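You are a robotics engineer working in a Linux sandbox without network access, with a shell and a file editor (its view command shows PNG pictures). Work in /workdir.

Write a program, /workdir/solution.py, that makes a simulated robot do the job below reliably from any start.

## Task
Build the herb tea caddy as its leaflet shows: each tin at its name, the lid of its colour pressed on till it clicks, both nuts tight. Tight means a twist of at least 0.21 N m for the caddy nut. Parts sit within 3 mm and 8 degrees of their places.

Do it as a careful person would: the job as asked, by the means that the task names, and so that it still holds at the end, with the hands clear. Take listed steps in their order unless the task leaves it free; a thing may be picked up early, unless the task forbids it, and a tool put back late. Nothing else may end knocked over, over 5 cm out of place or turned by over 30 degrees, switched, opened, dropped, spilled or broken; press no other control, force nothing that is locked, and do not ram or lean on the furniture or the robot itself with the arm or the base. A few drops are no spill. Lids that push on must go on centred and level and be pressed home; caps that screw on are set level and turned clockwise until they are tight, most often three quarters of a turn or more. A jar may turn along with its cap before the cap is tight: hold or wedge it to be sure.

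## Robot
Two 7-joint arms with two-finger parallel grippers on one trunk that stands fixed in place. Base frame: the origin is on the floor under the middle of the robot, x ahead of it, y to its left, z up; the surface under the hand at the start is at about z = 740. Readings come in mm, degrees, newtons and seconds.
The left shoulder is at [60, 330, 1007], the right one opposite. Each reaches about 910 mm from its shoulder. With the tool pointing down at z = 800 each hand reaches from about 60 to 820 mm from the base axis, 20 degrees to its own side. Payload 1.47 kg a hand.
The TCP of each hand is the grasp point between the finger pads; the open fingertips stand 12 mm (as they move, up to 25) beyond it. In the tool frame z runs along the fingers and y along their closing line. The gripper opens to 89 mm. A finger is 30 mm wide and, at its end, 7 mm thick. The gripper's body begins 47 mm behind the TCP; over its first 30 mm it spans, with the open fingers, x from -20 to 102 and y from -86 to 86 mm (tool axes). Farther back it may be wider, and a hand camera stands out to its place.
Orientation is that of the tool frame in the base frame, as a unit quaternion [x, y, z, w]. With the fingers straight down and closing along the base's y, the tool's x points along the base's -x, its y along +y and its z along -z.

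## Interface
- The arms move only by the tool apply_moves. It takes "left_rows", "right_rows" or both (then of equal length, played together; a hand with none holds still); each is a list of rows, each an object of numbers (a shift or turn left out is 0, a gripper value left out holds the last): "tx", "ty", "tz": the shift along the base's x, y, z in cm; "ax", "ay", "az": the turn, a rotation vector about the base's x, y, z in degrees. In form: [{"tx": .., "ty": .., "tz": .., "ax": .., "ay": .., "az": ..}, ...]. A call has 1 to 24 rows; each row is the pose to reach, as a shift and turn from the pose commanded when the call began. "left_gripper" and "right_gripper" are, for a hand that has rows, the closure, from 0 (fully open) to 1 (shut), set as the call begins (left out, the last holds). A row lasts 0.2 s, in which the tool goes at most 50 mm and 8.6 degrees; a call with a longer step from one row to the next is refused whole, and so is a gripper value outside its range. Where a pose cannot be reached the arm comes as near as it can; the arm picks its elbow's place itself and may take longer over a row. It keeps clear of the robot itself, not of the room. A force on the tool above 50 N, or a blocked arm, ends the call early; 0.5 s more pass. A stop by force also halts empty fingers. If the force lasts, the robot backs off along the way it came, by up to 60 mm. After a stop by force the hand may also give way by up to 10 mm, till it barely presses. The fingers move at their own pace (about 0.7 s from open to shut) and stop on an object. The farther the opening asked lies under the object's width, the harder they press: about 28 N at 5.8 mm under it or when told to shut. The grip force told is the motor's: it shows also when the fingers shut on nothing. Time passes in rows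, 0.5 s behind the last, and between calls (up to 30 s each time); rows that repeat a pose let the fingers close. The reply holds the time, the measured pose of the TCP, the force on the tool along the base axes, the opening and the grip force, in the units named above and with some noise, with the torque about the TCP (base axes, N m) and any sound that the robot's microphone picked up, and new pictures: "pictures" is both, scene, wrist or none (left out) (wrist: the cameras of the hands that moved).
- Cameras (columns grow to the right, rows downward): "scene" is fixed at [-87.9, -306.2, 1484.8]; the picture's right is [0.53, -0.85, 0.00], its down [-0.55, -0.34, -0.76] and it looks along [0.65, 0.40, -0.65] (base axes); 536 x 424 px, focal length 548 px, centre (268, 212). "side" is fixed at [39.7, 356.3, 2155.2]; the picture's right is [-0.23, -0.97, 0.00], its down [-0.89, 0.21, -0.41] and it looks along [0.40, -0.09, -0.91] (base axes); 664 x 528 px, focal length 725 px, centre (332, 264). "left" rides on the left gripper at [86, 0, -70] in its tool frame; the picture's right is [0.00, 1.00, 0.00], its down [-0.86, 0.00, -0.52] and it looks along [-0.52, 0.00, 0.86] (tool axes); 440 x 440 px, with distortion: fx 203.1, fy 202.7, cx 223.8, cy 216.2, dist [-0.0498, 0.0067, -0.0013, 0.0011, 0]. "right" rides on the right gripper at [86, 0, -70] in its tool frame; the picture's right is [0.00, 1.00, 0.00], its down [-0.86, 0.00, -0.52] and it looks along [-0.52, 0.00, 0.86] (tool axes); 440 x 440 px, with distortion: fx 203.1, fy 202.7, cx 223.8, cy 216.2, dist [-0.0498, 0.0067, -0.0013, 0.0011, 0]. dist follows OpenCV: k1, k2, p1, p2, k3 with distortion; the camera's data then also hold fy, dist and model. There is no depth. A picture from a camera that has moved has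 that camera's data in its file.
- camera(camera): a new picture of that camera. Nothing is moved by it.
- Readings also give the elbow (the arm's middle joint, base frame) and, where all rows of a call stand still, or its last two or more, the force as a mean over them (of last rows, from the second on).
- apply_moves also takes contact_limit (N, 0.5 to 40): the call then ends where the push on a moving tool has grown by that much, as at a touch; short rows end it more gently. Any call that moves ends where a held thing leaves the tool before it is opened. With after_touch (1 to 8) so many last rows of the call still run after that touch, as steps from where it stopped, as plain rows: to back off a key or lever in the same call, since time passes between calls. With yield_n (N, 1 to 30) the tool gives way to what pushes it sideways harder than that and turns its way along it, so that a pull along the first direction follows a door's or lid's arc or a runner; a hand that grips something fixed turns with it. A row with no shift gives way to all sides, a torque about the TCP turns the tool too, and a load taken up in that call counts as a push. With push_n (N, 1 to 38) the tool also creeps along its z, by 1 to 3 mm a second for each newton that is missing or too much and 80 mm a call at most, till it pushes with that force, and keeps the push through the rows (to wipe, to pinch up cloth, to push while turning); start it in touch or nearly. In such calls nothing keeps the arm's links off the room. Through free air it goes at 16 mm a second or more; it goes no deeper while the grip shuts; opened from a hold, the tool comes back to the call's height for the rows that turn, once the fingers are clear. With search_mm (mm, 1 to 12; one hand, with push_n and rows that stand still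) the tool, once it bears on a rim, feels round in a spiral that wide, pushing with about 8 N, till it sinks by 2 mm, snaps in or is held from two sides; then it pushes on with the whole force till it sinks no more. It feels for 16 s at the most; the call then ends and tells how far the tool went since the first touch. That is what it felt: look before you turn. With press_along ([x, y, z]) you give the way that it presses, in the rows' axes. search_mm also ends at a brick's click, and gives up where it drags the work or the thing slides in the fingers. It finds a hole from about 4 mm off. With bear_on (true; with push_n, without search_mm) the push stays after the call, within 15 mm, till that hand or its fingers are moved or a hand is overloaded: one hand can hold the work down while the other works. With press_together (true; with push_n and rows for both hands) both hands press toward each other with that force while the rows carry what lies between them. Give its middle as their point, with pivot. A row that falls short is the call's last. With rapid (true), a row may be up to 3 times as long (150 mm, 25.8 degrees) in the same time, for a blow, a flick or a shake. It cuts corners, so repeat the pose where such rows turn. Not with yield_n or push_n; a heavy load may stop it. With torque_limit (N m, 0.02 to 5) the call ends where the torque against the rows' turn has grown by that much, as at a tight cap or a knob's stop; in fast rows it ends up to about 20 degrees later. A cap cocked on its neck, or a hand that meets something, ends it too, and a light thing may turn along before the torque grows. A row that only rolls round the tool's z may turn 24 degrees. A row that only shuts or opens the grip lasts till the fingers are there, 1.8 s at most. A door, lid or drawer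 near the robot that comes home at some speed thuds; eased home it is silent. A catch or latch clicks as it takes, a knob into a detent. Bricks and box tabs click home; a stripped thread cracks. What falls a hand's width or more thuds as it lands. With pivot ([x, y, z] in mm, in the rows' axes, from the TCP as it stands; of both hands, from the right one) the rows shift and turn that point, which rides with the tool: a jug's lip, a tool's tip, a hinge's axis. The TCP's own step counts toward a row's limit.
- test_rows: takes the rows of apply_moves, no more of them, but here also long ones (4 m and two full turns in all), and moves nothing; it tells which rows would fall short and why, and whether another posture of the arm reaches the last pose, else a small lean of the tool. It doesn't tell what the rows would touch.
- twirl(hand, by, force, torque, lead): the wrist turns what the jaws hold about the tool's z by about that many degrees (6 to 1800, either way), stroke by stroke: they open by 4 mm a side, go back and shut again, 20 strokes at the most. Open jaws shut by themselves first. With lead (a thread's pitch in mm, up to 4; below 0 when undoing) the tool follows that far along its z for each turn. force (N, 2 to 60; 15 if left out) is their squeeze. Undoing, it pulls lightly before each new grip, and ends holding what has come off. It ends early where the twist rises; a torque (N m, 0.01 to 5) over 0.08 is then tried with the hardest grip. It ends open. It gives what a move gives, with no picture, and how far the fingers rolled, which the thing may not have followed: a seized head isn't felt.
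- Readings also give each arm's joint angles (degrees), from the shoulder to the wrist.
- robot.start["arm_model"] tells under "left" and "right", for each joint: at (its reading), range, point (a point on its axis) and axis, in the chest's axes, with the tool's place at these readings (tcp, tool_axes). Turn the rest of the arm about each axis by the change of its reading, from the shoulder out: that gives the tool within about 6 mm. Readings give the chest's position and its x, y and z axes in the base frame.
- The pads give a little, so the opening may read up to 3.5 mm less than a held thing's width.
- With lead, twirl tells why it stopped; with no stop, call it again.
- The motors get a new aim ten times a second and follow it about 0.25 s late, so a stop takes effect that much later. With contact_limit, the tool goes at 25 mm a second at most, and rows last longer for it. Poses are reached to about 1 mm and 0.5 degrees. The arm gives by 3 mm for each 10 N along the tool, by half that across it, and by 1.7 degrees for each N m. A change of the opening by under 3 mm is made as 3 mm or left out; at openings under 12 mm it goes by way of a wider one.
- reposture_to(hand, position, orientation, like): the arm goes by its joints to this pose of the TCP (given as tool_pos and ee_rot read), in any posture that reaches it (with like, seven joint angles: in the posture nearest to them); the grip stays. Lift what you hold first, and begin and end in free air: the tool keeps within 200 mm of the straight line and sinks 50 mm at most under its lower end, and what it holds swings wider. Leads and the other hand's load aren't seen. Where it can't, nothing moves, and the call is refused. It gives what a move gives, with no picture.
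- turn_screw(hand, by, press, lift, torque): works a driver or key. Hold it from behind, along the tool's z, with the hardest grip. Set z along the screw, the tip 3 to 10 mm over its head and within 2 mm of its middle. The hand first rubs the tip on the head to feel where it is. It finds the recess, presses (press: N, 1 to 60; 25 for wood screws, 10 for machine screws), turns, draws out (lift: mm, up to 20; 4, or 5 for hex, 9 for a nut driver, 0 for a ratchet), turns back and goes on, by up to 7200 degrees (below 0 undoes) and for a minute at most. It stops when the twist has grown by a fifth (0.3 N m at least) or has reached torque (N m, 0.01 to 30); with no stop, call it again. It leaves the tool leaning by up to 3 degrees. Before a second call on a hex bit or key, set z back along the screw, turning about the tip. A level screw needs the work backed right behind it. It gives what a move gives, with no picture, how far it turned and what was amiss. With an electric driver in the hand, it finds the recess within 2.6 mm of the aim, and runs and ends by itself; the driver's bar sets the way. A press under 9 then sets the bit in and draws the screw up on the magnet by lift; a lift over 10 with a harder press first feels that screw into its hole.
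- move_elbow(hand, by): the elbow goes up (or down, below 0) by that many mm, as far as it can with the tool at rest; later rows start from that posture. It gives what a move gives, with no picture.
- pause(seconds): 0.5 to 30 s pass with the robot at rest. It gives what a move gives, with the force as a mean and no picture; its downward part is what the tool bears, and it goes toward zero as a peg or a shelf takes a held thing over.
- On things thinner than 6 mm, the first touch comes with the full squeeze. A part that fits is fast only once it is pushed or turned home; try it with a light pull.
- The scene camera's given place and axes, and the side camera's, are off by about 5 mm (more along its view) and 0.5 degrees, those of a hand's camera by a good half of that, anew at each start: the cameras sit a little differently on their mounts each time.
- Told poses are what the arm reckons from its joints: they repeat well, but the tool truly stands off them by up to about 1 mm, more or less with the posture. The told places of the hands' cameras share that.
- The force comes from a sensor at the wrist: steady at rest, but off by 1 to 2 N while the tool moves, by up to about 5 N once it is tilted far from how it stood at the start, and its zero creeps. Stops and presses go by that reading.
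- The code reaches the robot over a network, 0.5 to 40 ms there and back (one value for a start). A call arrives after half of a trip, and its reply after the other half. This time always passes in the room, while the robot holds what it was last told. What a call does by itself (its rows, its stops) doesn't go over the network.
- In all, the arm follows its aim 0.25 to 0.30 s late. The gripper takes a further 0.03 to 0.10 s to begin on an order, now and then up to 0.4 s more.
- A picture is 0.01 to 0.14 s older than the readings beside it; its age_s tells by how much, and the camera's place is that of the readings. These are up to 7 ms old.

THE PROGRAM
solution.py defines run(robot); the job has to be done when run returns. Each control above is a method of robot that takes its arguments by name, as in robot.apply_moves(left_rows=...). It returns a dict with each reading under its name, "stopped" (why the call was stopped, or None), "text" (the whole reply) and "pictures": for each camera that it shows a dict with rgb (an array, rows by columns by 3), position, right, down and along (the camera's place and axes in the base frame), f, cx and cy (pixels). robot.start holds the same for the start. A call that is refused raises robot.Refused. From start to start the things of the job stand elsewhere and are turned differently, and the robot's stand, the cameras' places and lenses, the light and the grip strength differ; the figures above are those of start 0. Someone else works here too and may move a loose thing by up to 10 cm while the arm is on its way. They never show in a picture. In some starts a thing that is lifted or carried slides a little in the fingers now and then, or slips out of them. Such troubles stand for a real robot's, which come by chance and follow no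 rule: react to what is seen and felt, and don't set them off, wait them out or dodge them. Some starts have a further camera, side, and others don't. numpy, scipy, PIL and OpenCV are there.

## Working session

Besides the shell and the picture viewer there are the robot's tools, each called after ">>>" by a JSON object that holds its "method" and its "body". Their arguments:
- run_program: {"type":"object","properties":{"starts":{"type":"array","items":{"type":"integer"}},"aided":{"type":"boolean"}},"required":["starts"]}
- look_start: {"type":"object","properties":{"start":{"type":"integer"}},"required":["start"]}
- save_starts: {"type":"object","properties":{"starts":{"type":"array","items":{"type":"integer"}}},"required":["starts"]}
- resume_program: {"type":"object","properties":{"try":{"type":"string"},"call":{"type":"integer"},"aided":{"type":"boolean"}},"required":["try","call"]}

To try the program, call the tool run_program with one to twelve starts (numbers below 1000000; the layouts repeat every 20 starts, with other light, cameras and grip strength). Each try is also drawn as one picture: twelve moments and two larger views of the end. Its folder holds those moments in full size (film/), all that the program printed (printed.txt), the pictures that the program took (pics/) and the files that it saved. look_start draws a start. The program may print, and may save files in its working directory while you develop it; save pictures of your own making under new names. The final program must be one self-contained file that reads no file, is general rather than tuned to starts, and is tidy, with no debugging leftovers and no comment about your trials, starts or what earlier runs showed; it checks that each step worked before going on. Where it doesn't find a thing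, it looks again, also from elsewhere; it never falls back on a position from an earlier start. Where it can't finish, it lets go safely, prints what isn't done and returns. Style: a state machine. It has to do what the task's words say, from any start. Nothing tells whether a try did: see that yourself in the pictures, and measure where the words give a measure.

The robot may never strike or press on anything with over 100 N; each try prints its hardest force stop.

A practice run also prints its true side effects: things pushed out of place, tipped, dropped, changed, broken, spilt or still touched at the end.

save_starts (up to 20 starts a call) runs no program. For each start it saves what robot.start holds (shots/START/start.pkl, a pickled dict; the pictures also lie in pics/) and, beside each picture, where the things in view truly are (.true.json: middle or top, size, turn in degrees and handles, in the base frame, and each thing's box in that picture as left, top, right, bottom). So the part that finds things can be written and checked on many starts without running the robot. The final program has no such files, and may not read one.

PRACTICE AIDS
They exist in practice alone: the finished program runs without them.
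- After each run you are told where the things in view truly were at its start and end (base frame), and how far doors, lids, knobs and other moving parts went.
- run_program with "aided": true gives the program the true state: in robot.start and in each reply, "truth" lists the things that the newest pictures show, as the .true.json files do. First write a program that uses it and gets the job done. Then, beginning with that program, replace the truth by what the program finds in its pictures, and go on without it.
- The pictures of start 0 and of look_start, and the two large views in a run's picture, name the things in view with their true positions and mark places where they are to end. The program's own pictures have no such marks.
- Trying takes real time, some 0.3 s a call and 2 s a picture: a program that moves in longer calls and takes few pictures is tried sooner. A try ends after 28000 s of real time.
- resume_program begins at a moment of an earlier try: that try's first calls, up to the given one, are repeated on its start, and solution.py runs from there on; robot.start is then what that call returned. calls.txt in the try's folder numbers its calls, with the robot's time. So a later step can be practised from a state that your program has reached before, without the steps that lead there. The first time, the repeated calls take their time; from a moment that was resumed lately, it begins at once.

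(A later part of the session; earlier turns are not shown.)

```bash
cd /workdir && cat src/p3_vision.py
```

```text
# ---------------------------------------------------------------- pictures

# Middle hue, half range of hues, least and greatest saturation.
COLOURS = {"pink": (340, 24, 0.13, 0.85), "green": (110, 38, 0.25, 1.1),
           "yellow": (50, 14, 0.44, 1.1), "orange": (22, 14, 0.50, 1.1),
           "purple": (274, 26, 0.22, 1.1), "blue": (223, 19, 0.30, 1.1),
           "wood": (25, 14, 0.33, 1.1), "pale": (40, 12, 0.20, 0.80),
           "brass": (48, 16, 0.25, 1.1), "tinted": (0, 360, 0.27, 1.1),
           "mat": (160, 55, 0.07, 0.36), "plain": (0, 360, -1.0, 0.30),
           "ground": (0, 360, -1.0, 0.42)}


def ramp(value, width):
    return np.clip(0.5 + value / width, 0, 1)


def sample(image, pixels, method=cv2.INTER_LINEAR):
    grid = np.asarray(pixels, np.float32)
    return cv2.remap(image, grid if grid.ndim == 3 else grid[:, None], None, method)


class Camera:
    """A hand camera: its lens, its place on the tool and its colour balance."""

    def __init__(self, picture, tool):
        axes = Rotation.from_matrix(np.array([picture["right"], picture["down"], picture["along"]], float).T)
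        self.mount = tool.inverse() @ Pose(picture["position"], axes.as_matrix())
        self.focal = np.array([picture["f"], picture.get("fy", picture["f"])])
        self.centre = np.array([picture["cx"], picture["cy"]])
        self.dist = np.array(picture.get("dist", [0] * 5), float)
        self.rows, self.columns = picture["rgb"].shape[:2]
        grid = np.stack(np.meshgrid(np.arange(0, self.columns, 4), np.arange(0, self.rows, 4)), -1)
        flat = cv2.undistortPoints((grid.reshape(-1, 1, 2) + 1.5 - self.centre) / self.focal,
                                   np.eye(3), self.dist)[:, 0]
        self.rays = np.column_stack([flat, np.ones(len(flat))])
        self.balance = np.ones(3, np.float32)

    def take_balance(self, pictures):
        """Make the brighter of the greyish surfaces in these pictures neutral."""
        pixels = np.vstack([cv2.blur(p, (5, 5))[:self.rows * 3 // 4:3, ::3].reshape(-1, 3) for p in pictures])
        top, low = pixels.max(1).astype(float), pixels.min(1)
        grey = (top - low < 0.25 * top) & (top > 50) & (top < 240)
        if grey.sum() > 200:
            pixels = pixels[grey & (top >= np.median(top[grey]))].astype(np.float32)
            self.balance = 1 / np.median(pixels / pixels.mean(1, keepdims=True), axis=0)

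    def project(self, local):
        depth = local[..., 2]
        x, y = (local[..., i] / np.maximum(depth, 1.0) for i in (0, 1))
        k1, k2, p1, p2, k3 = self.dist
        r = np.minimum(x * x + y * y, 9.0)
        bent = np.stack([x * k + 2 * p1 * x * y + p2 * (r + 2 * x * x),
                         y * k + p1 * (r + 2 * y * y) + 2 * p2 * x * y], -1)
        return np.where(depth[..., None] > 15, np.clip(bent * self.focal + self.centre, -99, 999), -99)


class View:
    """A picture of a hand camera, with the tool's pose and the solids of its fingers."""

    def __init__(self, camera, rgb, tool, fingers):
        self.camera, self.rgb, self.tool, self.fingers = camera, rgb, tool, fingers
        self.image = cv2.GaussianBlur(self.rgb.astype(np.float32), (0, 0), 0.7)
        self.maps = {}

    @property
    def pose(self):
        return self.tool @ self.camera.mount

    def project(self, points):
        return self.camera.project(self.pose.into(points))

    def colour(self, name):
        """How much each pixel has this colour, from 0 to 1."""
        if "hsv" not in self.maps:
            smooth = cv2.GaussianBlur(self.image, (0, 0), 0.7) * self.camera.balance
            self.maps["hsv"] = cv2.split(cv2.cvtColor(smooth + 3, cv2.COLOR_RGB2HSV))
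        if name not in self.maps:
            hue, saturation, value = self.maps["hsv"]
            middle, half, least, most = COLOURS[name]
            self.maps[name] = (ramp(half - np.abs(wrap(hue - middle)), 8) * ramp(value - 24, 12)
                               * ramp(saturation - least, 0.08) * ramp(most - saturation, 0.08))
        return self.maps[name]

    def hidden(self, points, things, margin=2.0):
        eye = self.pose.p
        local, lens = self.tool.into(points), self.camera.mount.p
        return np.any([s.hides(lens, local, 0.8) for s in self.fingers]
                      + [t.hides(eye, points, margin) for t in things], axis=0)

    def shows(self, points, thing, others):
        """Which of these points of the thing can be seen."""
        u = self.project(points)
        seen = (u > 5).all(1) & (u < np.subtract(self.rgb.shape[1::-1], 6)).all(1)
        if seen.any():
            inside = points[seen]
            ahead = inside + unit(self.pose.p - inside) * 1.5
            hidden = self.hidden(ahead, others, 0.0) | self.hidden(ahead + (ahead - inside) * 5, others)
            seen[seen] = ~(hidden | thing.hides(self.pose.p, inside, -0.6))
        return seen

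    def open_pixels(self, things):
        """1 where the picture shows neither the hand nor any of the things."""
        camera, far = self.camera, self.pose.out(self.camera.rays * 2000)
        if "hand" not in self.maps:
            self.maps["hand"] = self.hidden(far, [])
        for thing in things:
            if thing.pose not in self.maps:
                self.maps[thing.pose] = thing.hides(self.pose.p, far, 1.0)
        clear = ~np.any([self.maps[key] for key in ["hand"] + [t.pose for t in things]], axis=0)
        clear = clear.reshape(-1, math.ceil(camera.columns / 4)).astype(np.float32)
        return cv2.resize(clear, (camera.columns, camera.rows))

    def edges(self, marks, reach):
        """Look across each mark for the edge, up to reach pixels off.

        Gives the pixels found, the directions across the marks and where an edge was there.
        """
        u = self.project(marks[:, :3])
        along = unit(self.project(marks[:, :3] + marks[:, 3:6] * 0.5) - u)
        across = along[:, ::-1] * [-1, 1]
        steps = np.arange(-reach - 2.5, reach + 2.51, 0.25)
        grid = u[:, None] + steps[:, None] * across[:, None]
        profile = sum(sample(self.image, grid + k * along[:, None], cv2.INTER_CUBIC)
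                      for k in (-1.2, 0, 1.2)) / 3
        white = profile.min(2)
        strength = np.where(marks[:, 6:] > 0, white[:, 8:-8] - (white[:, :-16] + white[:, 16:]) / 2,
                            np.linalg.norm(profile[:, 10:-6] - profile[:, 6:-10], axis=2))
        left, middle, right = strength[:, :-2], strength[:, 1:-1], strength[:, 2:]
        offsets = steps[9:-9]
        merit = np.where((middle >= left) & (middle > right), middle, 0)
        best = np.argmax(merit * np.exp(-0.8 * (offsets / reach) ** 2), axis=1)
        a, b, c = (v[np.arange(len(best)), best] for v in (left, middle, right))
        offset = offsets[best] + np.clip(0.125 * (a - c) / (a - 2 * b + c - 1e-6), -0.2, 0.2)
        return u + offset[:, None] * across, across, merit[np.arange(len(best)), best] > 6


# ---------------------------------------------------------------- fitting shapes to pictures

# How far a pose may be off: three shifts in mm, then three turns in degrees.
LOOSE = (20, 20, 10, 10, 10, 10)
STANDING = (20, 20, 5, 0.1, 0.1, 10)
RESTING = (20, 20, 3, 0.5, 0.5, 10)
SEATED = (10, 10, 0.3, 0.3, 0.3, 3)
SLIDING = (20, 20, 0.02, 0.01, 0.01, 10)
HELD_OUT = (3, 3, 3, 4, 4, 4)
HELD_ASKEW = (2, 1, 3, 12, 4, 2)
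HELD_FAST = (0.5, 0.2, 0.5, 0.1, 0.3, 0.1)
HELD_LOOSELY = (0.7, 0.2, 4, 0.1, 2, 0.1)
HELD_LEVEL = (0.05, 0.05, 4, 0.05, 0.05, 0.05)
COARSE, FINE = (6, 4, 3, 2, 1.5), (3, 2, 1.5, 1.5)
# The merits from which a thing counts as found, no other views are taken and no other pose is tried.
FOUND, LIKELY, SURE = 0.18, 0.3, 0.42


def visible_marks(thing, view, others):
    marks = thing.shape.edges(thing.pose.into(view.pose.p))
    marks = np.hstack([thing.pose.out(marks[:, :3]), marks[:, 3:6] @ thing.pose.R.T, marks[:, 6:]])
    return marks[view.shows(marks[:, :3], thing, others)]


def fit(things, views, others, slack, reaches=FINE, axes=np.eye(3), camera=None):
    """Move the things, within the slack along these axes, till their edges match the views.

    With camera, that camera's place on its tool is adjusted along with them.
    """
    count = 6 * len(things)
    spread = np.array(list(slack) * len(things) + ([3, 3, 3, 0.5, 0.5, 0.5] if camera else []), float)
    moved = np.zeros(len(spread))
    for reach in reaches:
        slopes, misses = [], []
        for k, thing in enumerate(things):
            rest = list(others) + things[:k] + things[k + 1:]
            for view in views:
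                marks = visible_marks(thing, view, rest)
                if len(marks) < 4:
                    continue
                found, across, good = view.edges(marks, reach)
                points, found, across = marks[good, :3], found[good], across[good]
                now = view.project(points)
                pull = np.stack([((view.project(points + d * 0.1) - now) * across).sum(1) * 10
                                 for d in np.eye(3)], 1)
                slope = np.zeros((len(points), len(spread)))
                turn = np.radians(np.cross(points - thing.pose.p, pull))
                slope[:, 6 * k:6 * k + 6] = np.hstack([pull @ axes, turn @ axes])
                if view.camera is camera:
                    eye = view.pose
                    turn = np.radians(np.cross(points - eye.p, pull))
                    slope[:, count:] = -np.hstack([pull @ eye.R, turn @ eye.R])
                slopes.append(slope)
                misses.append(((found - now) * across).sum(1))
        if not slopes:
            return
        slope, miss, step = np.vstack(slopes), np.concatenate(misses), 0 * moved
        for scale in (reach, reach / 2, reach / 4, reach / 4):
            weighted = slope.T / (1 + ((miss - slope @ step) / scale) ** 2) / max(1, reach / 2) ** 2
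            step = np.linalg.solve(weighted @ slope + np.diag(spread ** -2),
                                   weighted @ miss - moved / spread ** 2)
        moved += step
        for thing, part in zip(things, step.reshape(-1, 6)):
            turn = rot(axes @ part[3:])
            if thing.shape.round:
                turn = swing(thing.pose.z, turn @ thing.pose.z)
            thing.pose = thing.pose.turned(turn).shifted(axes @ part[:3])
        if camera:
            camera.mount = camera.mount @ Pose(step[-6:-3], rot(step[-3:]))


def evidence(thing, views, others):
    """The share of its edges and of its colours that show where the thing is thought to be.

    The edges along each of its axes are counted apart, so that the many long ones cannot make up for the ends.
    """
    hits, counts, spots = np.zeros(3), np.zeros(3), {}
    for view in views:
        marks = visible_marks(thing, view, others)
        if len(marks) < 4:
            continue
        found, _, good = view.edges(marks, 2.5)
        good &= np.linalg.norm(found - view.project(marks[:, :3]), axis=1) < 1.0
        ways = np.abs(marks[:, 3:6] @ thing.pose.R).argmax(1)
        hits += np.bincount(ways[good], minlength=3)
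        counts += np.bincount(ways, minlength=3)
        for colour, points in thing.shape.spots:
            points = thing.pose.out(points)
            points = points[view.shows(points, thing, others)]
            if len(points):
                spots.setdefault(colour, []).append(sample(view.colour(colour), view.project(points)))
    chief = thing.shape.spots[0][0]
    shares = [np.vstack(values).mean() if colour == chief else 0.3 + 0.7 * np.vstack(values).mean()
              for colour, values in spots.items()]
    if not shares:
        return 0.0, 0.0
    weights = np.sqrt(counts)
    edges = np.prod(((hits + 0.5) / (counts + 2)) ** (weights / weights.sum()))
    return edges, math.prod(shares) ** (1 / len(shares))


def merit(thing, views, others):
    edges, colours = evidence(thing, views, others)
    return edges * colours


def shows_underside(part, view, others):
    """Whether the upper face of a lid or a nut has the dark ring of its underside, and is not smooth."""
    body = part.shape.solids[0]
    face = part.pose.shifted(-part.pose.z * 2 * body.half[2] * (part.tilt > 90))
    rings = np.array([face.out(ring(body.half[0] - inward, 0, 24)[:, :3]) for inward in range(8, 0, -1)])
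    seen = view.shows(rings[-1], part, others)
    if seen.sum() < 16:
        return part.tilt > 90
    light = sample(view.image, view.project(rings))[:, seen].sum(2) + 1
    return np.percentile((np.minimum.accumulate(light) / light).min(0), 20) < 0.73


def slots_filled(divider, views):
    """How much of the divider's colour the views show where its slots should be."""
    points = divider.pose.out(divider.shape.slots)
    return np.mean([sample(view.colour("pale"), view.project(points)) for view in views])


def poses_near(thing, flips):
    """Other poses from which a fit may come out better."""
    pose, foot = thing.pose, thing.pose.out(-UP * thing.shape.height)
    ways = [spin(heading(pose.y) + a)[:, 0] for a in range(0, 360, 90)]
    poses = [pose.shifted(way * 7) for way in ways]
    if thing.shape.round and thing.tilt < 45:
        poses += [pose.turned(swing(pose.z, UP), about) for about in (foot, pose.p)]
        poses += [pose.turned(rot(way * 10), foot) for way in ways]
    if not thing.shape.round and thing.tilt > 45:
        poses += [pose.turned(rot(pose.x * s * 10), about) for s in SIGNS for about in (foot, pose.p)]
    return poses + [thing.flipped] * flips


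class Search:
    """Views laid over each other on level planes, to find a thing by its outline and colours.

    A thing that may have fallen can lean, and lie the other way up or at the table's very edge.
    """

    def __init__(self, thing, views, others, low, high, fallen):
        self.thing, self.shape, self.views, self.others = thing, thing.shape, views, others
        self.cell = max(3.0, self.shape.radius / 40)
        self.open = [view.open_pixels(others) for view in views]
        self.ground = np.stack(np.meshgrid(*(np.arange(a, b, self.cell) for a, b in zip(low, high))), -1)
        self.planes, self.fallen = {}, fallen
        self.table = self.table_top()

    def table_top(self):
        """1 within the outline of the largest stretches of bare table or mat."""
        bare = cv2.morphologyEx(np.uint8(self.plane("ground", TABLE) > 0.5), cv2.MORPH_OPEN, np.ones((5, 5)))
        outlines = cv2.findContours(bare, cv2.RETR_EXTERNAL, cv2.CHAIN_APPROX_SIMPLE)[0]
        large = [line for line in outlines if cv2.contourArea(line) > 0.3 * max(map(cv2.contourArea, outlines))]
        top = np.zeros_like(bare)
        if large:
            cv2.fillConvexPoly(top, cv2.convexHull(np.vstack(large)), 1)
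        return (cv2.dilate if self.fallen else cv2.erode)(top, np.ones([1 + 2 * round(18 / self.cell)] * 2))

    def plane(self, colour, z):
        """How much of the colour the views show at this height, as a mean over those that see it."""
        if (colour, z) not in self.planes:
            points = np.dstack([self.ground, np.full(self.ground.shape[:2], z)]).astype(np.float32)
            total = looks = 0
            for view, clear in zip(self.views, self.open):
                u = view.project(points)
                total = total + sample(view.colour(colour) * clear, u)
                looks = looks + sample(0.7 * clear + 0.3 * view.open_pixels([]), u)
            self.planes[colour, z] = total / (looks + 0.3)
        return self.planes[colour, z]

    def match(self, lie):
        """For each place on the ground, how well the shape fits there when it lies so."""
        cells = math.ceil((self.shape.radius + 12) / self.cell)
        steps = np.arange(-cells, cells + 1) * self.cell
        patch = np.stack(np.meshgrid(steps, steps, [0.0]), -1)[:, :, 0]
        cues, scores = {}, []
        for colour, solid in self.shape.paint:
            cues.setdefault((colour, round(lie.out(solid.pose.p)[2])), []).append(solid)
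        for (colour, z), solids in cues.items():
            gap = np.min([s.distance(lie.into(patch + UP * z)) for s in solids], axis=0)
            inside, halo = gap < 0.3, (gap > self.cell) & (gap < self.cell + 8)
            if inside.sum() > 20:
                side = np.round(np.arctan2(*np.gradient(gap)) * 2 / math.pi).astype(int) % 4
                halo = halo / (1 + np.bincount(side[halo], minlength=4)[side])
                kernel = (inside / inside.sum() - halo / halo.sum()).astype(np.float32)
                scores.append(cv2.filter2D(self.plane(colour, z), -1, kernel, borderType=cv2.BORDER_CONSTANT))
        return scores[0] * np.mean([0.3 + 0.7 * score.clip(0) for score in scores[1:]] or [1.0], axis=0)

    def guesses(self, rest, floor):
        """The likeliest poses of the shape in one of its ways to lie."""
        turn, period, _ = rest
        lift = floor - (self.shape.skin @ rot(turn).T)[:, 2].min()
        step = min(20.0, 200 * self.cell / self.shape.radius)
        lie = Pose(UP * lift + rot(turn)[:, 2] * LEVEL * self.shape.height / 2, rot(turn))
        lies = [Pose(R=spin(yaw)) @ lie for yaw in np.linspace(0, period, max(1, round(period / step)), endpoint=False)]
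        scores = np.array([self.match(lie) for lie in lies]) * self.table
        least = max(0.04, 0.45 * scores.max())
        for _ in range(3):
            k, row, column = np.unravel_index(np.argmax(scores), scores.shape)
            if scores[k, row, column] < least:
                return
            place = self.ground[row, column]
            yield lies[k].shifted([*place, 0])
            scores[:, np.linalg.norm(self.ground - place, axis=2) < 0.6 * self.shape.radius] = 0

    def possible(self, thing):
        """Whether it would lie on the table there, neither in the air nor within a part."""
        if not sample(self.table, [(thing.middle[:2] - self.ground[0, 0]) / self.cell], cv2.INTER_NEAREST):
            return False
        borne = thing.bottom < TABLE + 28 or any(thing.clearance(other, 9.0) < 8 for other in self.others)
        if self.shape.width and not (borne and thing.bottom > TABLE - 12):
            return False
        share, most = (0.5, 0.2) if self.shape.round else (0.75, 0.02)
        core = thing.middle + share * (thing.surface()[0] - thing.middle)
        return all((other.distance(core) < 0).mean() < most for other in self.others if other.shape.width)

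    def tried(self, starts, slack):
        """The merit and the pose of the best fit from these starts."""
        first = self.thing.at(starts[0])
        views = [view for view in self.views if len(visible_marks(first, view, self.others)) > 12]
        best = (0.0, None)
        for start in starts:
            trial = self.thing.at(start)
            fit([trial], views, self.others, slack, COARSE)
            score = merit(trial, views, self.others)
            if score > best[0] and self.possible(trial):
                best = (score, trial.pose)
        return best

    def best(self, floor):
        """The merit and the pose of the best fit on a floor of about that height."""
        best = (0.0, None)
        for rest in self.shape.rests:
            turn, _, lean = rest
            lean = max(lean, 15 * self.fallen)
            slack = LOOSE if lean else RESTING if self.shape.width else STANDING
            found = (0.0, None)
            for pose in self.guesses(rest, floor):
                middle, axes = self.thing.at(pose).middle, (pose.x, pose.y)[:1 + (self.shape.round or self.fallen)]
                starts = [pose] + [pose.turned(rot(axis * s * lean)) for axis in axes for s in SIGNS if lean]
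                if self.shape.width and not self.shape.round:
                    starts += [pose.shifted(pose.x * s * 9) for s in SIGNS]
                if turn == ON_END:
                    starts = [pose.turned(spin(a), middle) for a in range(0, 360, 45)]
                    starts += [start.shifted(start.z * self.shape.height / 4) for start in starts]
                elif turn != UPRIGHT and self.shape.width:
                    starts += [start.turned(spin(180), middle) for start in starts]
                found = max(found, self.tried(starts, slack), key=first_item)
            while found[1]:
                best = max(best, found, key=first_item)
                flips = bool(self.shape.width) and (turn != UPRIGHT or self.fallen and self.shape.round)
                again = self.tried(poses_near(self.thing.at(found[1]), flips), slack)
                found = again if again[0] > found[0] + 0.02 else (0.0, None)
            if best[0] > SURE and self.thing.at(best[1]).tilt < 30:
                break
        return best
```

```bash
cd /workdir && cat lg; ls runs | tail -12; sed -n '/CHOOSE/,$p' runs/037_start116/printed.txt | head -60 | cut -c1-220
```

```text
#!/bin/bash
# lg RUN PATTERN [N] [occurrence]
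f=$(ls -d /workdir/runs/$1*|head -1)/printed.txt
grep -v '^ *$' $f | sed -e "s/'contact_limit': /cl/; s/'[a-z]*_gripper': /gr/; s/stopped in row/row/; s/(left hand): //; s/(right hand): //; s/^ *//; s/(call.*clock/(t/; s/, cpu.*)/)/" | cut -c1-${W:-200} | awk -v p="$2" -v k=${4:-1} '$0~p{c++} c>=k' | head -${3:-40}
036_start107
036_start109
036_start110
036_start112
037_start113
037_start114
037_start115
037_start116
037_start117
037_start118
037_start119
037_start130
  CHOOSE: long divider  (call 34, pic 14, clock 60, cpu 100)
  LOCATE: long divider  (call 34, pic 14, clock 60, cpu 100)
    plan long divider left tool [586.6 512.1 791.2|91.3/14.1] tw252 slack218 pitch14 gap20 spot None 0.2s
      #35 l n22 {'left_gripper': 0.77} -> [590.5 410.2 884.9|17.1/9.5] F[0.0, 0.1, 0.3] T0.00 g19.9/0 
      #36 l n14 {'left_gripper': 0.77} -> [569.7 512.4 858.8|91.6/14.0] F[0.0, 0.2, 0.1] T-0.01 g19.9/0 
    refit long divider v15(15) ok e0.70 c0.90 d[-0.  -0.1 -0. ] r[-0.  -0.1 -0. ] -> [591.2 512.1 785.0|91.3/0.2]
        true long divider d[ 0.3  0.1 -0.2] tilt0(0) yaw0.3 
    refit long divider v15(1) ok e0.74 c0.89 d[-0.2 -0.1 -0. ] r[-0.  -0.  -0.1] -> [591.0 512.0 785.6|91.2/0.2]
        true long divider d[ 0.1 -0.   0.3] tilt0(0) yaw0.2 
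  PICK: long divider  (call 37, pic 15, clock 99, cpu 100)
      #38 l n4  -> [576.4 512.3 830.4|91.0/14.1] F[-0.2, 0.0, 0.3] T0.00 g19.9/0 
      #39 l n11 {'contact_limit': 4} -> [586.4 511.3 791.8|91.0/14.1] F[-0.2, 0.0, 0.3] T0.00 g19.9/0 
    refit long divider v16(16) ok e0.83 c0.81 d[ 0.2  0.1 -0.6] r[-0.  -0.1 -0.1] -> [591.2 512.1 784.9|91.2/0.3]
        true long divider d[ 0.3  0.  -0.3] tilt0(0) yaw0.2 
    refit long divider v16(1) ok e0.75 c0.82 d[-0.3 -0.1 -0. ] r[-0.  -0.  -0.2] -> [590.9 512.0 785.6|91.0/0.3]
        true long divider d[-0.1 -0.   0.4] tilt0(0) yaw-0.0 
      #41 l n2 {'left_gripper': 1.0} -> [584.9 511.5 791.9|91.0/13.3] F[-2.9, -0.6, 1.5] T-0.02 g10.1/28 
      #42 l n7  -> [586.4 512.0 861.5|91.0/13.9] F[-0.3, 0.3, -11.7] T-0.01 g10.1/28 
  CARRY: long divider  (call 42, pic 16, clock 107, cpu 100)
  AIM: long divider  (call 42, pic 16, clock 107, cpu 100)
      #43 l n22  -> [618.7 284.6 891.4|-43.7/4.1] F[0.5, 0.9, 0.6] T0.09 g8.2/28 
      #44 l n10  -> [632.2 200.3 873.5|-91.9/1.3] F[-2.6, -1.2, 24.9] T0.02 g8.2/28 
      #45 l n2  -> [633.3 200.3 871.8|-91.8/1.5] F[-3.9, -2.8, 45.5] T-0.05 g8.2/28 
      #46 l n2  -> [633.7 200.6 871.6|-91.8/1.5] F[-3.0, 1.0, 5.2] T0.04 g8.2/28 stops so far: 1, the hardest at 65 N|stopped in row 2 (left hand): the force on the tool passed its limit at 65 N (the readings are from af
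  !!TROUBLE stopped in row 2 (left hand): the force on the tool passed its limit at 65 N (the readings are from after the stop); the commanded pose is now the measured one
long divider: stopped in row 2 (left hand): the force on the tool passed its limit at 65 N (the readings are from after the stop); the commanded pose is now the measured one
  RECOVER: long divider  (call 46, pic 16, clock 117, cpu 101)
      #47 l n2  -> [634.0 200.5 872.8|-91.6/1.6] F[0.4, -0.3, 1.3] T-0.01 g8.2/28 stops so far: 1, the hardest at 65 N
  CARRY: long divider  (call 47, pic 16, clock 118, cpu 101)
  AIM: long divider  (call 47, pic 16, clock 118, cpu 101)
      #48 l n6  -> [631.6 202.5 871.8|-91.3/1.1] F[-5.7, 0.6, 25.5] T0.03 g8.2/28 stops so far: 1, the hardest at 65 N
      #49 l n2  -> [632.4 202.3 871.5|-91.5/1.0] F[-8.7, 1.0, 46.5] T0.18 g8.2/28 stops so far: 1, the hardest at 65 N
      #50 l n2  -> [633.4 202.5 872.2|-91.6/1.1] F[-1.5, -0.1, 3.3] T0.01 g8.2/28 stops so far: 2, the hardest at 65 N|stopped in row 2 (left hand): the force on the tool passed its limit at 64 N (the readings are from a
  !!TROUBLE stopped in row 2 (left hand): the force on the tool passed its limit at 64 N (the readings are from after the stop); the commanded pose is now the measured one
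long divider: stopped in row 2 (left hand): the force on the tool passed its limit at 64 N (the readings are from after the stop); the commanded pose is now the measured one
  RECOVER: long divider  (call 50, pic 16, clock 122, cpu 101)
      #51 l n2  -> [633.4 202.3 872.3|-91.5/1.1] F[-0.1, -0.4, 1.1] T0.00 g8.2/28 stops so far: 2, the hardest at 65 N
  SET_ASIDE: long divider  (call 51, pic 16, clock 123, cpu 101)
  AIM: long divider  (call 51, pic 16, clock 123, cpu 101)
      #52 l n9  -> [497.4 198.6 852.6|-89.7/0.2] F[-0.2, 0.0, -0.3] T0.00 g8.2/28 stops so far: 2, the hardest at 65 N
    refit long divider v17(1) ok e0.51 c0.76 d[ 0.1  0.1 -0.1] r[0.  0.  0.1] -> [497.3 197.8 845.7|-89.7/0.2]
        true long divider d[  0.3   0.8 -16.6] tilt-15(15) yaw0.3 MISS
  SET_DOWN: long divider  (call 53, pic 17, clock 125, cpu 101)
      #54 l n3  -> [498.4 197.9 818.8|-89.5/0.4] F[-11.2, 1.4, 24.3] T0.20 g8.2/28 stops so far: 2, the hardest at 65 N
      #55 l n2  -> [498.1 196.0 806.4|-90.3/0.6] F[-8.6, -3.0, 20.3] T0.27 g8.2/28 stops so far: 2, the hardest at 65 N
      #56 l n2  -> [498.0 196.0 806.0|-90.2/0.3] F[-4.0, -7.2, 12.6] T0.20 g8.2/28 stops so far: 2, the hardest at 65 N
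      #57 l n15 {'contact_limit': 3} -> [497.2 196.0 810.0|-90.3/0.6] F[-6.6, 1.5, 11.2] T0.03 g8.2/28 stops so far: 2, the hardest at 65 N|stopped in row 2 (left hand): TOUCH
      #58 l n15 {'contact_limit': 3} -> [497.2 195.9 809.9|-90.1/0.5] F[-7.3, 1.5, 11.1] T0.05 g8.2/28 stops so far: 2, the hardest at 65 N|stopped in row 4 (left hand): TOUCH
      #59 l n15 {'contact_limit': 3} -> [497.2 195.9 810.0|-90.0/0.5] F[-7.2, 1.8, 11.2] T0.04 g8.2/28 stops so far: 2, the hardest at 65 N|stopped in row 4 (left hand): TOUCH
  !!TROUBLE something is in the way on the spot
long divider: something is in the way on the spot
  RECOVER: long divider  (call 59, pic 17, clock 132, cpu 101)
      #60 l n3  -> [497.7 195.4 870.1|-90.2/0.3] F[0.1, -0.1, -0.5] T0.00 g8.2/27 stops so far: 2, the hardest at 65 N
  CARRY: long divider  (call 60, pic 17, clock 133, cpu 101)
  AIM: long divider  (call 60, pic 17, clock 133, cpu 101)
      #61 l n9  -> [632.0 202.5 871.8|-91.5/0.9] F[-1.4, 0.8, 2.0] T0.01 g8.2/27 stops so far: 3, the hardest at 65 N|stopped in row 9 (left hand): the force on the tool passed its limit at 50 N (the readings are from af
  !!TROUBLE stopped in row 9 (left hand): the force on the tool passed its limit at 50 N (the readings are from after the stop); the commanded pose is now the measured one
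long divider: stopped in row 9 (left hand): the force on the tool passed its limit at 50 N (the readings are from after the stop); the commanded pose is now the measured one
  RECOVER: long divider  (call 61, pic 17, clock 136, cpu 101)
      #62 l n2  -> [631.7 202.4 873.0|-91.5/0.9] F[-0.4, 0.2, 0.7] T0.01 g8.2/28 stops so far: 3, the hardest at 65 N
```

```bash
cd /workdir && grep -n "^  [A-Z!]" runs/037_start130/printed.txt | grep -n -i "handle\|TROUBLE" | cut -c1-150 | head -70
```

```text
68:389:  !!TROUBLE it is not between the fingers
167:931:  INSPECT: handle  (call 482, pic 109, clock 794, cpu 130)
179:1096:  LOCATE: handle  (call 552, pic 126, clock 914, cpu 135)
180:1103:  PICK: handle  (call 554, pic 127, clock 917, cpu 136)
181:1113:  CARRY: handle  (call 560, pic 128, clock 927, cpu 136)
182:1114:  AIM: handle  (call 560, pic 128, clock 927, cpu 136)
183:1121:  INSERT: handle  (call 563, pic 129, clock 934, cpu 136)
184:1124:  RELEASE: handle  (call 565, pic 129, clock 940, cpu 136)
185:1127:  VERIFY: handle  (call 567, pic 129, clock 943, cpu 136)
186:1140:  !!TROUBLE it sits off its place
187:1142:  RECOVER: handle  (call 574, pic 132, clock 953, cpu 137)
188:1144:  CHOOSE: handle  (call 575, pic 132, clock 954, cpu 137)
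189:1145:  LOCATE: handle  (call 575, pic 132, clock 954, cpu 137)
190:1158:  PICK: handle  (call 581, pic 135, clock 960, cpu 138)
191:1165:  !!TROUBLE the fingers shut to 0 mm
192:1167:  RECOVER: handle  (call 586, pic 136, clock 967, cpu 138)
193:1170:  SEARCH: handle  (call 588, pic 136, clock 969, cpu 138)
194:1177:  LOCATE: handle  (call 594, pic 139, clock 981, cpu 161)
195:1185:  !!TROUBLE it is not where it was
196:1187:  RECOVER: handle  (call 598, pic 141, clock 1011, cpu 161)
197:1189:  SEARCH: handle  (call 599, pic 141, clock 1013, cpu 161)
198:1210:  LOCATE: handle  (call 629, pic 155, clock 1065, cpu 191)
199:1222:  !!TROUBLE it is not where it was
200:1224:  RECOVER: handle  (call 637, pic 157, clock 1098, cpu 191)
201:1226:  SEARCH: handle  (call 638, pic 157, clock 1099, cpu 191)
202:1247:  LOCATE: handle  (call 668, pic 171, clock 1151, cpu 223)
203:1249:  MAKE_ROOM: handle  (call 668, pic 171, clock 1151, cpu 226)
204:1250:  !!TROUBLE there is no way to take it
205:1252:  RECOVER: handle  (call 668, pic 171, clock 1151, cpu 226)
206:1254:  SEARCH: handle  (call 669, pic 171, clock 1174, cpu 226)
207:1278:  LOCATE: handle  (call 702, pic 185, clock 1240, cpu 251)
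208:1280:  MAKE_ROOM: handle  (call 702, pic 185, clock 1240, cpu 251)
209:1281:  !!TROUBLE there is no way to take it
210:1283:  RECOVER: handle  (call 702, pic 185, clock 1240, cpu 251)
211:1285:  SEARCH: handle  (call 703, pic 185, clock 1250, cpu 251)
212:1292:  LOCATE: handle  (call 709, pic 188, clock 1264, cpu 266)
213:1294:  MAKE_ROOM: handle  (call 709, pic 188, clock 1264, cpu 266)
214:1295:  !!TROUBLE there is no way to take it
215:1297:  RECOVER: handle  (call 709, pic 188, clock 1264, cpu 266)
216:1299:  SEARCH: handle  (call 710, pic 188, clock 1280, cpu 266)
217:1321:  LOCATE: handle  (call 741, pic 202, clock 1337, cpu 313)
218:1330:  PICK: handle  (call 745, pic 204, clock 1374, cpu 313)
219:1340:  CARRY: handle  (call 751, pic 205, clock 1384, cpu 314)
220:1341:  HOLD_OUT: handle  (call 751, pic 205, clock 1384, cpu 314)
221:1345:  LOCATE: handle  (call 753, pic 206, clock 1387, cpu 314)
222:1360:  PICK: handle  (call 761, pic 209, clock 1394, cpu 314)
223:1367:  TAKE_OVER: handle  (call 766, pic 210, clock 1401, cpu 314)
224:1371:  CARRY: handle  (call 769, pic 210, clock 1407, cpu 315)
225:1372:  SET_ASIDE: handle  (call 769, pic 210, clock 1407, cpu 315)
226:1373:  AIM: handle  (call 769, pic 210, clock 1407, cpu 315)
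227:1377:  SET_DOWN: handle  (call 771, pic 211, clock 1411, cpu 315)
228:1384:  CHOOSE: handle  (call 776, pic 212, clock 1418, cpu 315)
229:1385:  LOCATE: handle  (call 776, pic 212, clock 1418, cpu 315)
230:1393:  PICK: handle  (call 781, pic 213, clock 1429, cpu 315)
231:1401:  CARRY: handle  (call 787, pic 214, clock 1437, cpu 315)
232:1402:  AIM: handle  (call 787, pic 214, clock 1437, cpu 315)
233:1408:  INSERT: handle  (call 789, pic 215, clock 1442, cpu 315)
234:1414:  RELEASE: handle  (call 794, pic 215, clock 1450, cpu 315)
235:1417:  VERIFY: handle  (call 796, pic 215, clock 1453, cpu 315)
236:1423:  CHOOSE: handle  (call 798, pic 216, clock 1454, cpu 315)
```

```bash
cd /workdir && W=210 ./lg 037_start130 'LOCATE: handle' 82
```

```text
LOCATE: handle  (t 914)
plan handle left tool [764.0 643.1 835.1|113.1/21.9] tw269 slack35 pitch21 gap38 spot None 0.0s
#553 l n12 {gr0.57} -> [739.1 634.8 900.0|113.3/21.8] F[-0.3, -0.4, -0.3] T0.02 g37.7/0 
refit handle v127(15) ok e0.69 c0.57 d[-0.6  1.  -1.2] r[-0.8  0.4  0.8] -> [769.8 646.6 828.3|113.9/2.2]
true handle d[ 0.4 -0.8  1.3] tilt0(2) yaw-0.1 
refit handle v127(1) ok e0.71 c0.55 d[-0.1  0.8  0. ] r[0.  0.  0.1] -> [769.6 647.4 827.2|114.0/2.2]
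true handle d[0.3 0.  0.2] tilt0(2) yaw-0.0 
PICK: handle  (t 917)
#555 l n4  -> [749.5 640.0 870.6|113.7/21.3] F[-0.3, -0.7, -0.4] T0.04 g37.7/0 
#556 l n11 {cl4} -> [762.9 645.1 832.9|113.7/21.3] F[-0.2, -0.6, -0.3] T0.05 g37.7/0 
refit handle v128(16) ok e0.51 c0.53 d[ 0.3 -0.8  1.1] r[-0.2  0.2 -0.3] -> [770.0 646.6 828.3|113.7/2.2]
true handle d[ 0.5 -0.9  1.3] tilt0(2) yaw-0.3 
refit handle v128(1) ok e0.41 c0.64 d[ 3.5 -6.4 -0. ] r[ 0.  0. -0.] -> [773.5 640.2 827.3|113.6/2.2]
true handle d[ 4.  -7.3  0.3] tilt0(2) yaw-0.4 MISS
#558 l n4 {cl4} -> [767.5 638.0 832.8|113.7/21.3] F[-0.2, -0.7, -0.4] T0.05 g37.7/0 
#559 l n2 {gr1.0} -> [767.5 637.4 833.5|114.2/21.4] F[0.3, -1.2, 0.9] T0.04 g22.0/28 
#560 l n7  -> [767.0 637.7 903.3|114.2/21.4] F[-0.3, -0.6, -1.6] T0.03 g22.0/28 
CARRY: handle  (t 927)
AIM: handle  (t 927)
#561 l n22  -> [648.3 287.1 980.4|-6.7/3.0] F[-0.2, -0.5, -1.6] T0.01 g22.0/28 
#562 l n7  -> [630.1 232.0 926.9|-26.6/0.4] F[-0.4, -0.4, -1.7] T0.00 g22.0/28 
refit handle v129(1) ok e0.20 c0.86 d[-0.3 -0.1 -0.1] r[-0.  -0.2 -0. ] -> [629.7 232.2 919.5|-26.6/0.2]
true handle d[-12.4  -7.8  -2.5] tilt-20(20) yaw0.4 MISS
refit box v129(1) ok e0.80 c0.74 d[-0.  -0.1  0. ] r[-0.  -0.  -0.2] -> [630.1 231.5 792.2|-26.9/0.1]
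true box d[-0.9 -1.5  3.2] yaw0.1
INSERT: handle  (t 934)
#564 l n4  -> [630.6 230.9 914.3|-27.1/0.4] F[-0.3, -0.4, -1.3] T0.01 g22.0/28 
#565 l n18 {cl3} -> [631.2 231.2 879.7|-27.1/0.5] F[-0.9, -0.2, -0.1] T0.00 g22.0/28 row 18 TOUCH
RELEASE: handle  (t 940)
#566 l n2 {gr0.62} -> [631.2 231.2 879.8|-27.1/0.5] F[-0.4, -0.5, -0.4] T0.00 g33.9/0 
#567 l n7  -> [630.1 231.5 949.7|-27.1/0.6] F[-0.6, -0.6, -0.6] T0.00 g33.9/0 
VERIFY: handle  (t 943)
#568 l n2 {gr0.0} -> [630.1 231.5 949.6|-27.1/0.5] F[-0.3, -0.4, -0.7] T0.00 g88.7/0 
refit box v130(1) ok e0.68 c0.58 d[ 0.5 -0.   0. ] r[0.  0.  0.1] -> [630.6 231.5 792.2|-26.8/0.1]
true box d[-0.4 -1.5  3.2] yaw0.2
refit handle v130(1) FAIL e0.17 c0.36 d[0. 0. 0.] r[0. 0. 0.] -> [631.3 231.4 875.2|-27.0/0.1]
true handle d[ 3.3 29.4  7.2] tilt-89(89) yaw3.0 MISS
#570 l n10 {gr0.0} -> [631.8 231.3 975.5|-89.7/0.3] F[-0.5, -0.6, -0.5] T0.00 g88.7/0 
#572 l n22 {gr0.0} -> [631.2 231.9 975.0|63.3/0.1] F[-0.3, -0.3, -0.4] T0.00 g88.7/0 
#573 l n2 {gr0.0} -> [631.2 231.8 975.0|70.3/0.2] F[-0.3, -0.5, -0.4] T0.01 g88.7/0 
refit box v132(1) ok e0.85 c0.71 d[-0.1  0.3  0. ] r[ 0.  -0.   0.1] -> [630.5 231.8 792.2|-26.7/0.1]
true box d[-0.5 -1.2  3.2] yaw0.3
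refit handle v132(2) ok e0.29 c0.44 d[ 2.8 -0.8 -0.1] r[ 0.   0.2 -0.7] -> [633.9 230.9 875.2|-27.6/0.1]
true handle d[ 5.8 28.8  7.2] tilt-89(89) yaw2.4 MISS
!!TROUBLE it sits off its place
handle: it sits off its place
RECOVER: handle  (t 953)
#575 l n2  -> [631.2 231.7 975.0|70.2/0.2] F[-0.4, -0.5, -0.5] T0.01 g88.7/0 
CHOOSE: handle  (t 954)
LOCATE: handle  (t 954)
plan handle left tool [633.9 230.9 882.2|-27.6/0.1] tw162 slack123 pitch0 gap38 spot None 0.0s
#576 l n15 {gr0.57} -> [634.0 230.4 952.2|-27.8/0.2] F[-0.4, -0.5, -0.5] T0.00 g37.7/0 
refit handle v133(1) ok e0.32 c0.41 d[-5.5 -1.3 -0. ] r[-0.   0.  -0.2] -> [628.4 229.6 875.2|-27.8/0.1]
true handle d[ 0.3 27.5  7.2] tilt-89(89) yaw2.2 MISS
plan handle left tool [628.4 229.6 882.2|-27.8/0.1] tw162 slack128 pitch0 gap38 spot None 0.0s
#578 l n2 {gr0.57} -> [628.4 229.1 952.5|-27.7/0.2] F[-0.3, -0.4, -0.5] T0.01 g37.7/0 
refit handle v134(1) ok e0.34 c0.56 d[-4.3 -7.4  0. ] r[-0.  -0.   0.6] -> [624.1 222.1 875.2|-27.2/0.1]
true handle d[-4.  20.1  7.2] tilt-89(89) yaw2.8 MISS
plan handle left tool [624.1 222.1 882.2|-27.2/0.1] tw164 slack130 pitch0 gap38 spot None 0.0s
#580 l n2 {gr0.57} -> [624.0 222.0 951.8|-27.2/0.2] F[-0.4, -0.3, -0.6] T0.01 g37.7/0 
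refit handle v135(1) ok e0.35 c0.39 d[-1.4 -3.1  0. ] r[0.  0.  1.1] -> [622.7 219.1 875.2|-26.1/0.1]
true handle d[-5.4 17.   7.2] tilt-89(89) yaw3.9 MISS
PICK: handle  (t 960)
#582 l n4  -> [622.6 218.8 922.4|-26.2/0.5] F[-0.4, -0.5, -0.4] T0.01 g37.7/0 
#583 l n11 {cl4} -> [622.7 219.2 882.0|-26.2/0.6] F[-0.3, -0.5, -0.3] T0.01 g37.7/0 
refit handle v136(1) ok e0.32 c0.41 d[ 1.6 -1.9 -0. ] r[ 0.   0.  -0.1] -> [624.3 217.2 875.2|-26.2/0.1]
true handle d[-3.8 15.1  7.2] tilt-89(89) yaw3.8 MISS
#585 l n2 {cl4} -> [624.9 217.8 882.6|-26.2/0.5] F[-0.4, -0.3, -0.2] T0.00 g37.7/0 
#586 l n2 {gr1.0} -> [624.9 217.7 882.6|-26.2/0.4] F[-0.3, -0.5, -0.5] T0.00 g0.0/23 
!!TROUBLE the fingers shut to 0 mm
handle: the fingers shut to 0 mm
RECOVER: handle  (t 967)
#587 l n2 {gr0.91} -> [624.9 217.7 882.6|-26.2/0.4] F[-0.3, -0.5, -0.5] T0.00 g8.1/0 
#588 l n2  -> [624.7 217.5 884.4|-26.2/0.4] F[-0.5, -0.4, -0.6] T0.00 g8.1/0 
SEARCH: handle  (t 969)
#589 l n15 {gr0.0} -> [597.8 174.4 959.9|-121.3/0.1] F[-0.4, -0.6, -0.6] T0.01 g88.7/0 
#591 l n17 {gr0.0} -> [673.2 207.4 959.6|-11.0/0.4] F[-0.1, -0.7, -0.6] T0.01 g88.7/0 
#593 l n17 {gr0.0} -> [616.9 266.4 960.2|98.8/0.1] F[-0.4, -0.7, -0.6] T-0.01 g88.7/0 
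refit box v139(3) ok e0.85 c0.73 d[-0.1 -0.2 -0. ] r[ 0.   0.  -0.1] -> [630.3 231.6 792.2|-26.8/0.1]
true box d[-0.7 -1.4  3.2] yaw0.2
find handle e0.42 c0.85 [370.1 41.0 788.4|-85.2/62.7] 22s
LOCATE: handle  (t 981)
```

```bash
cd /workdir && export OMP_NUM_THREADS=1 && S=330 Z=3 C=3 python dev/show.py 037_start116 15 16 17; cp /tmp/a.png /tmp/b.png; ls runs/037_start116/film | head -20; cat dev/show.py | head -40
```

```text
00_0s.png
01_19s.png
02_31s.png
03_57s.png
04_103s.png
05_125s.png
06_140s.png
07_169s.png
08_194s.png
09_231s.png
10_258s.png
11_302s.png
# show.py RUN 46 47:name ...   overlay of the last snapshot at each view, beside the plain picture
exec(open('/workdir/dev/off.py').read())
import os
L=Log(sys.argv[1]); ims=[]; S=int(os.environ.get('S',330)); Z=float(os.environ.get('Z',2.2))
for a in sys.argv[2:]:
    i=int(a.split(':')[0]); v=L.view(i)
    E=[e for e in L.snaps if e['pics']==i and e['tag'].startswith('refit')] or [e for e in L.snaps if e['pics']>=i][:1]
    sc=L.scene(pic=E[-1]['pics'],tag=E[-1]['tag']); T=sc.others()
    name=a.split(':')[1].replace('_',' ') if ':' in a else L.raw[i]['state'][1]
    t=[t for t in T if t.name==name]; c=t[0].pose.p-t[0].pose.z*min(12,t[0].shape.height/2) if t else v.tool.p
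    im=crop(v,T,c,S,Z); cv2.putText(im,str(i),(4,16),0,0.55,(255,255,0),2)
    ims+= [im] if os.environ.get('NOPLAIN') else [im,crop(v,[],c,S,Z)]
mont(ims,min(len(ims),int(os.environ.get('C',4))),'/tmp/a.png')
```

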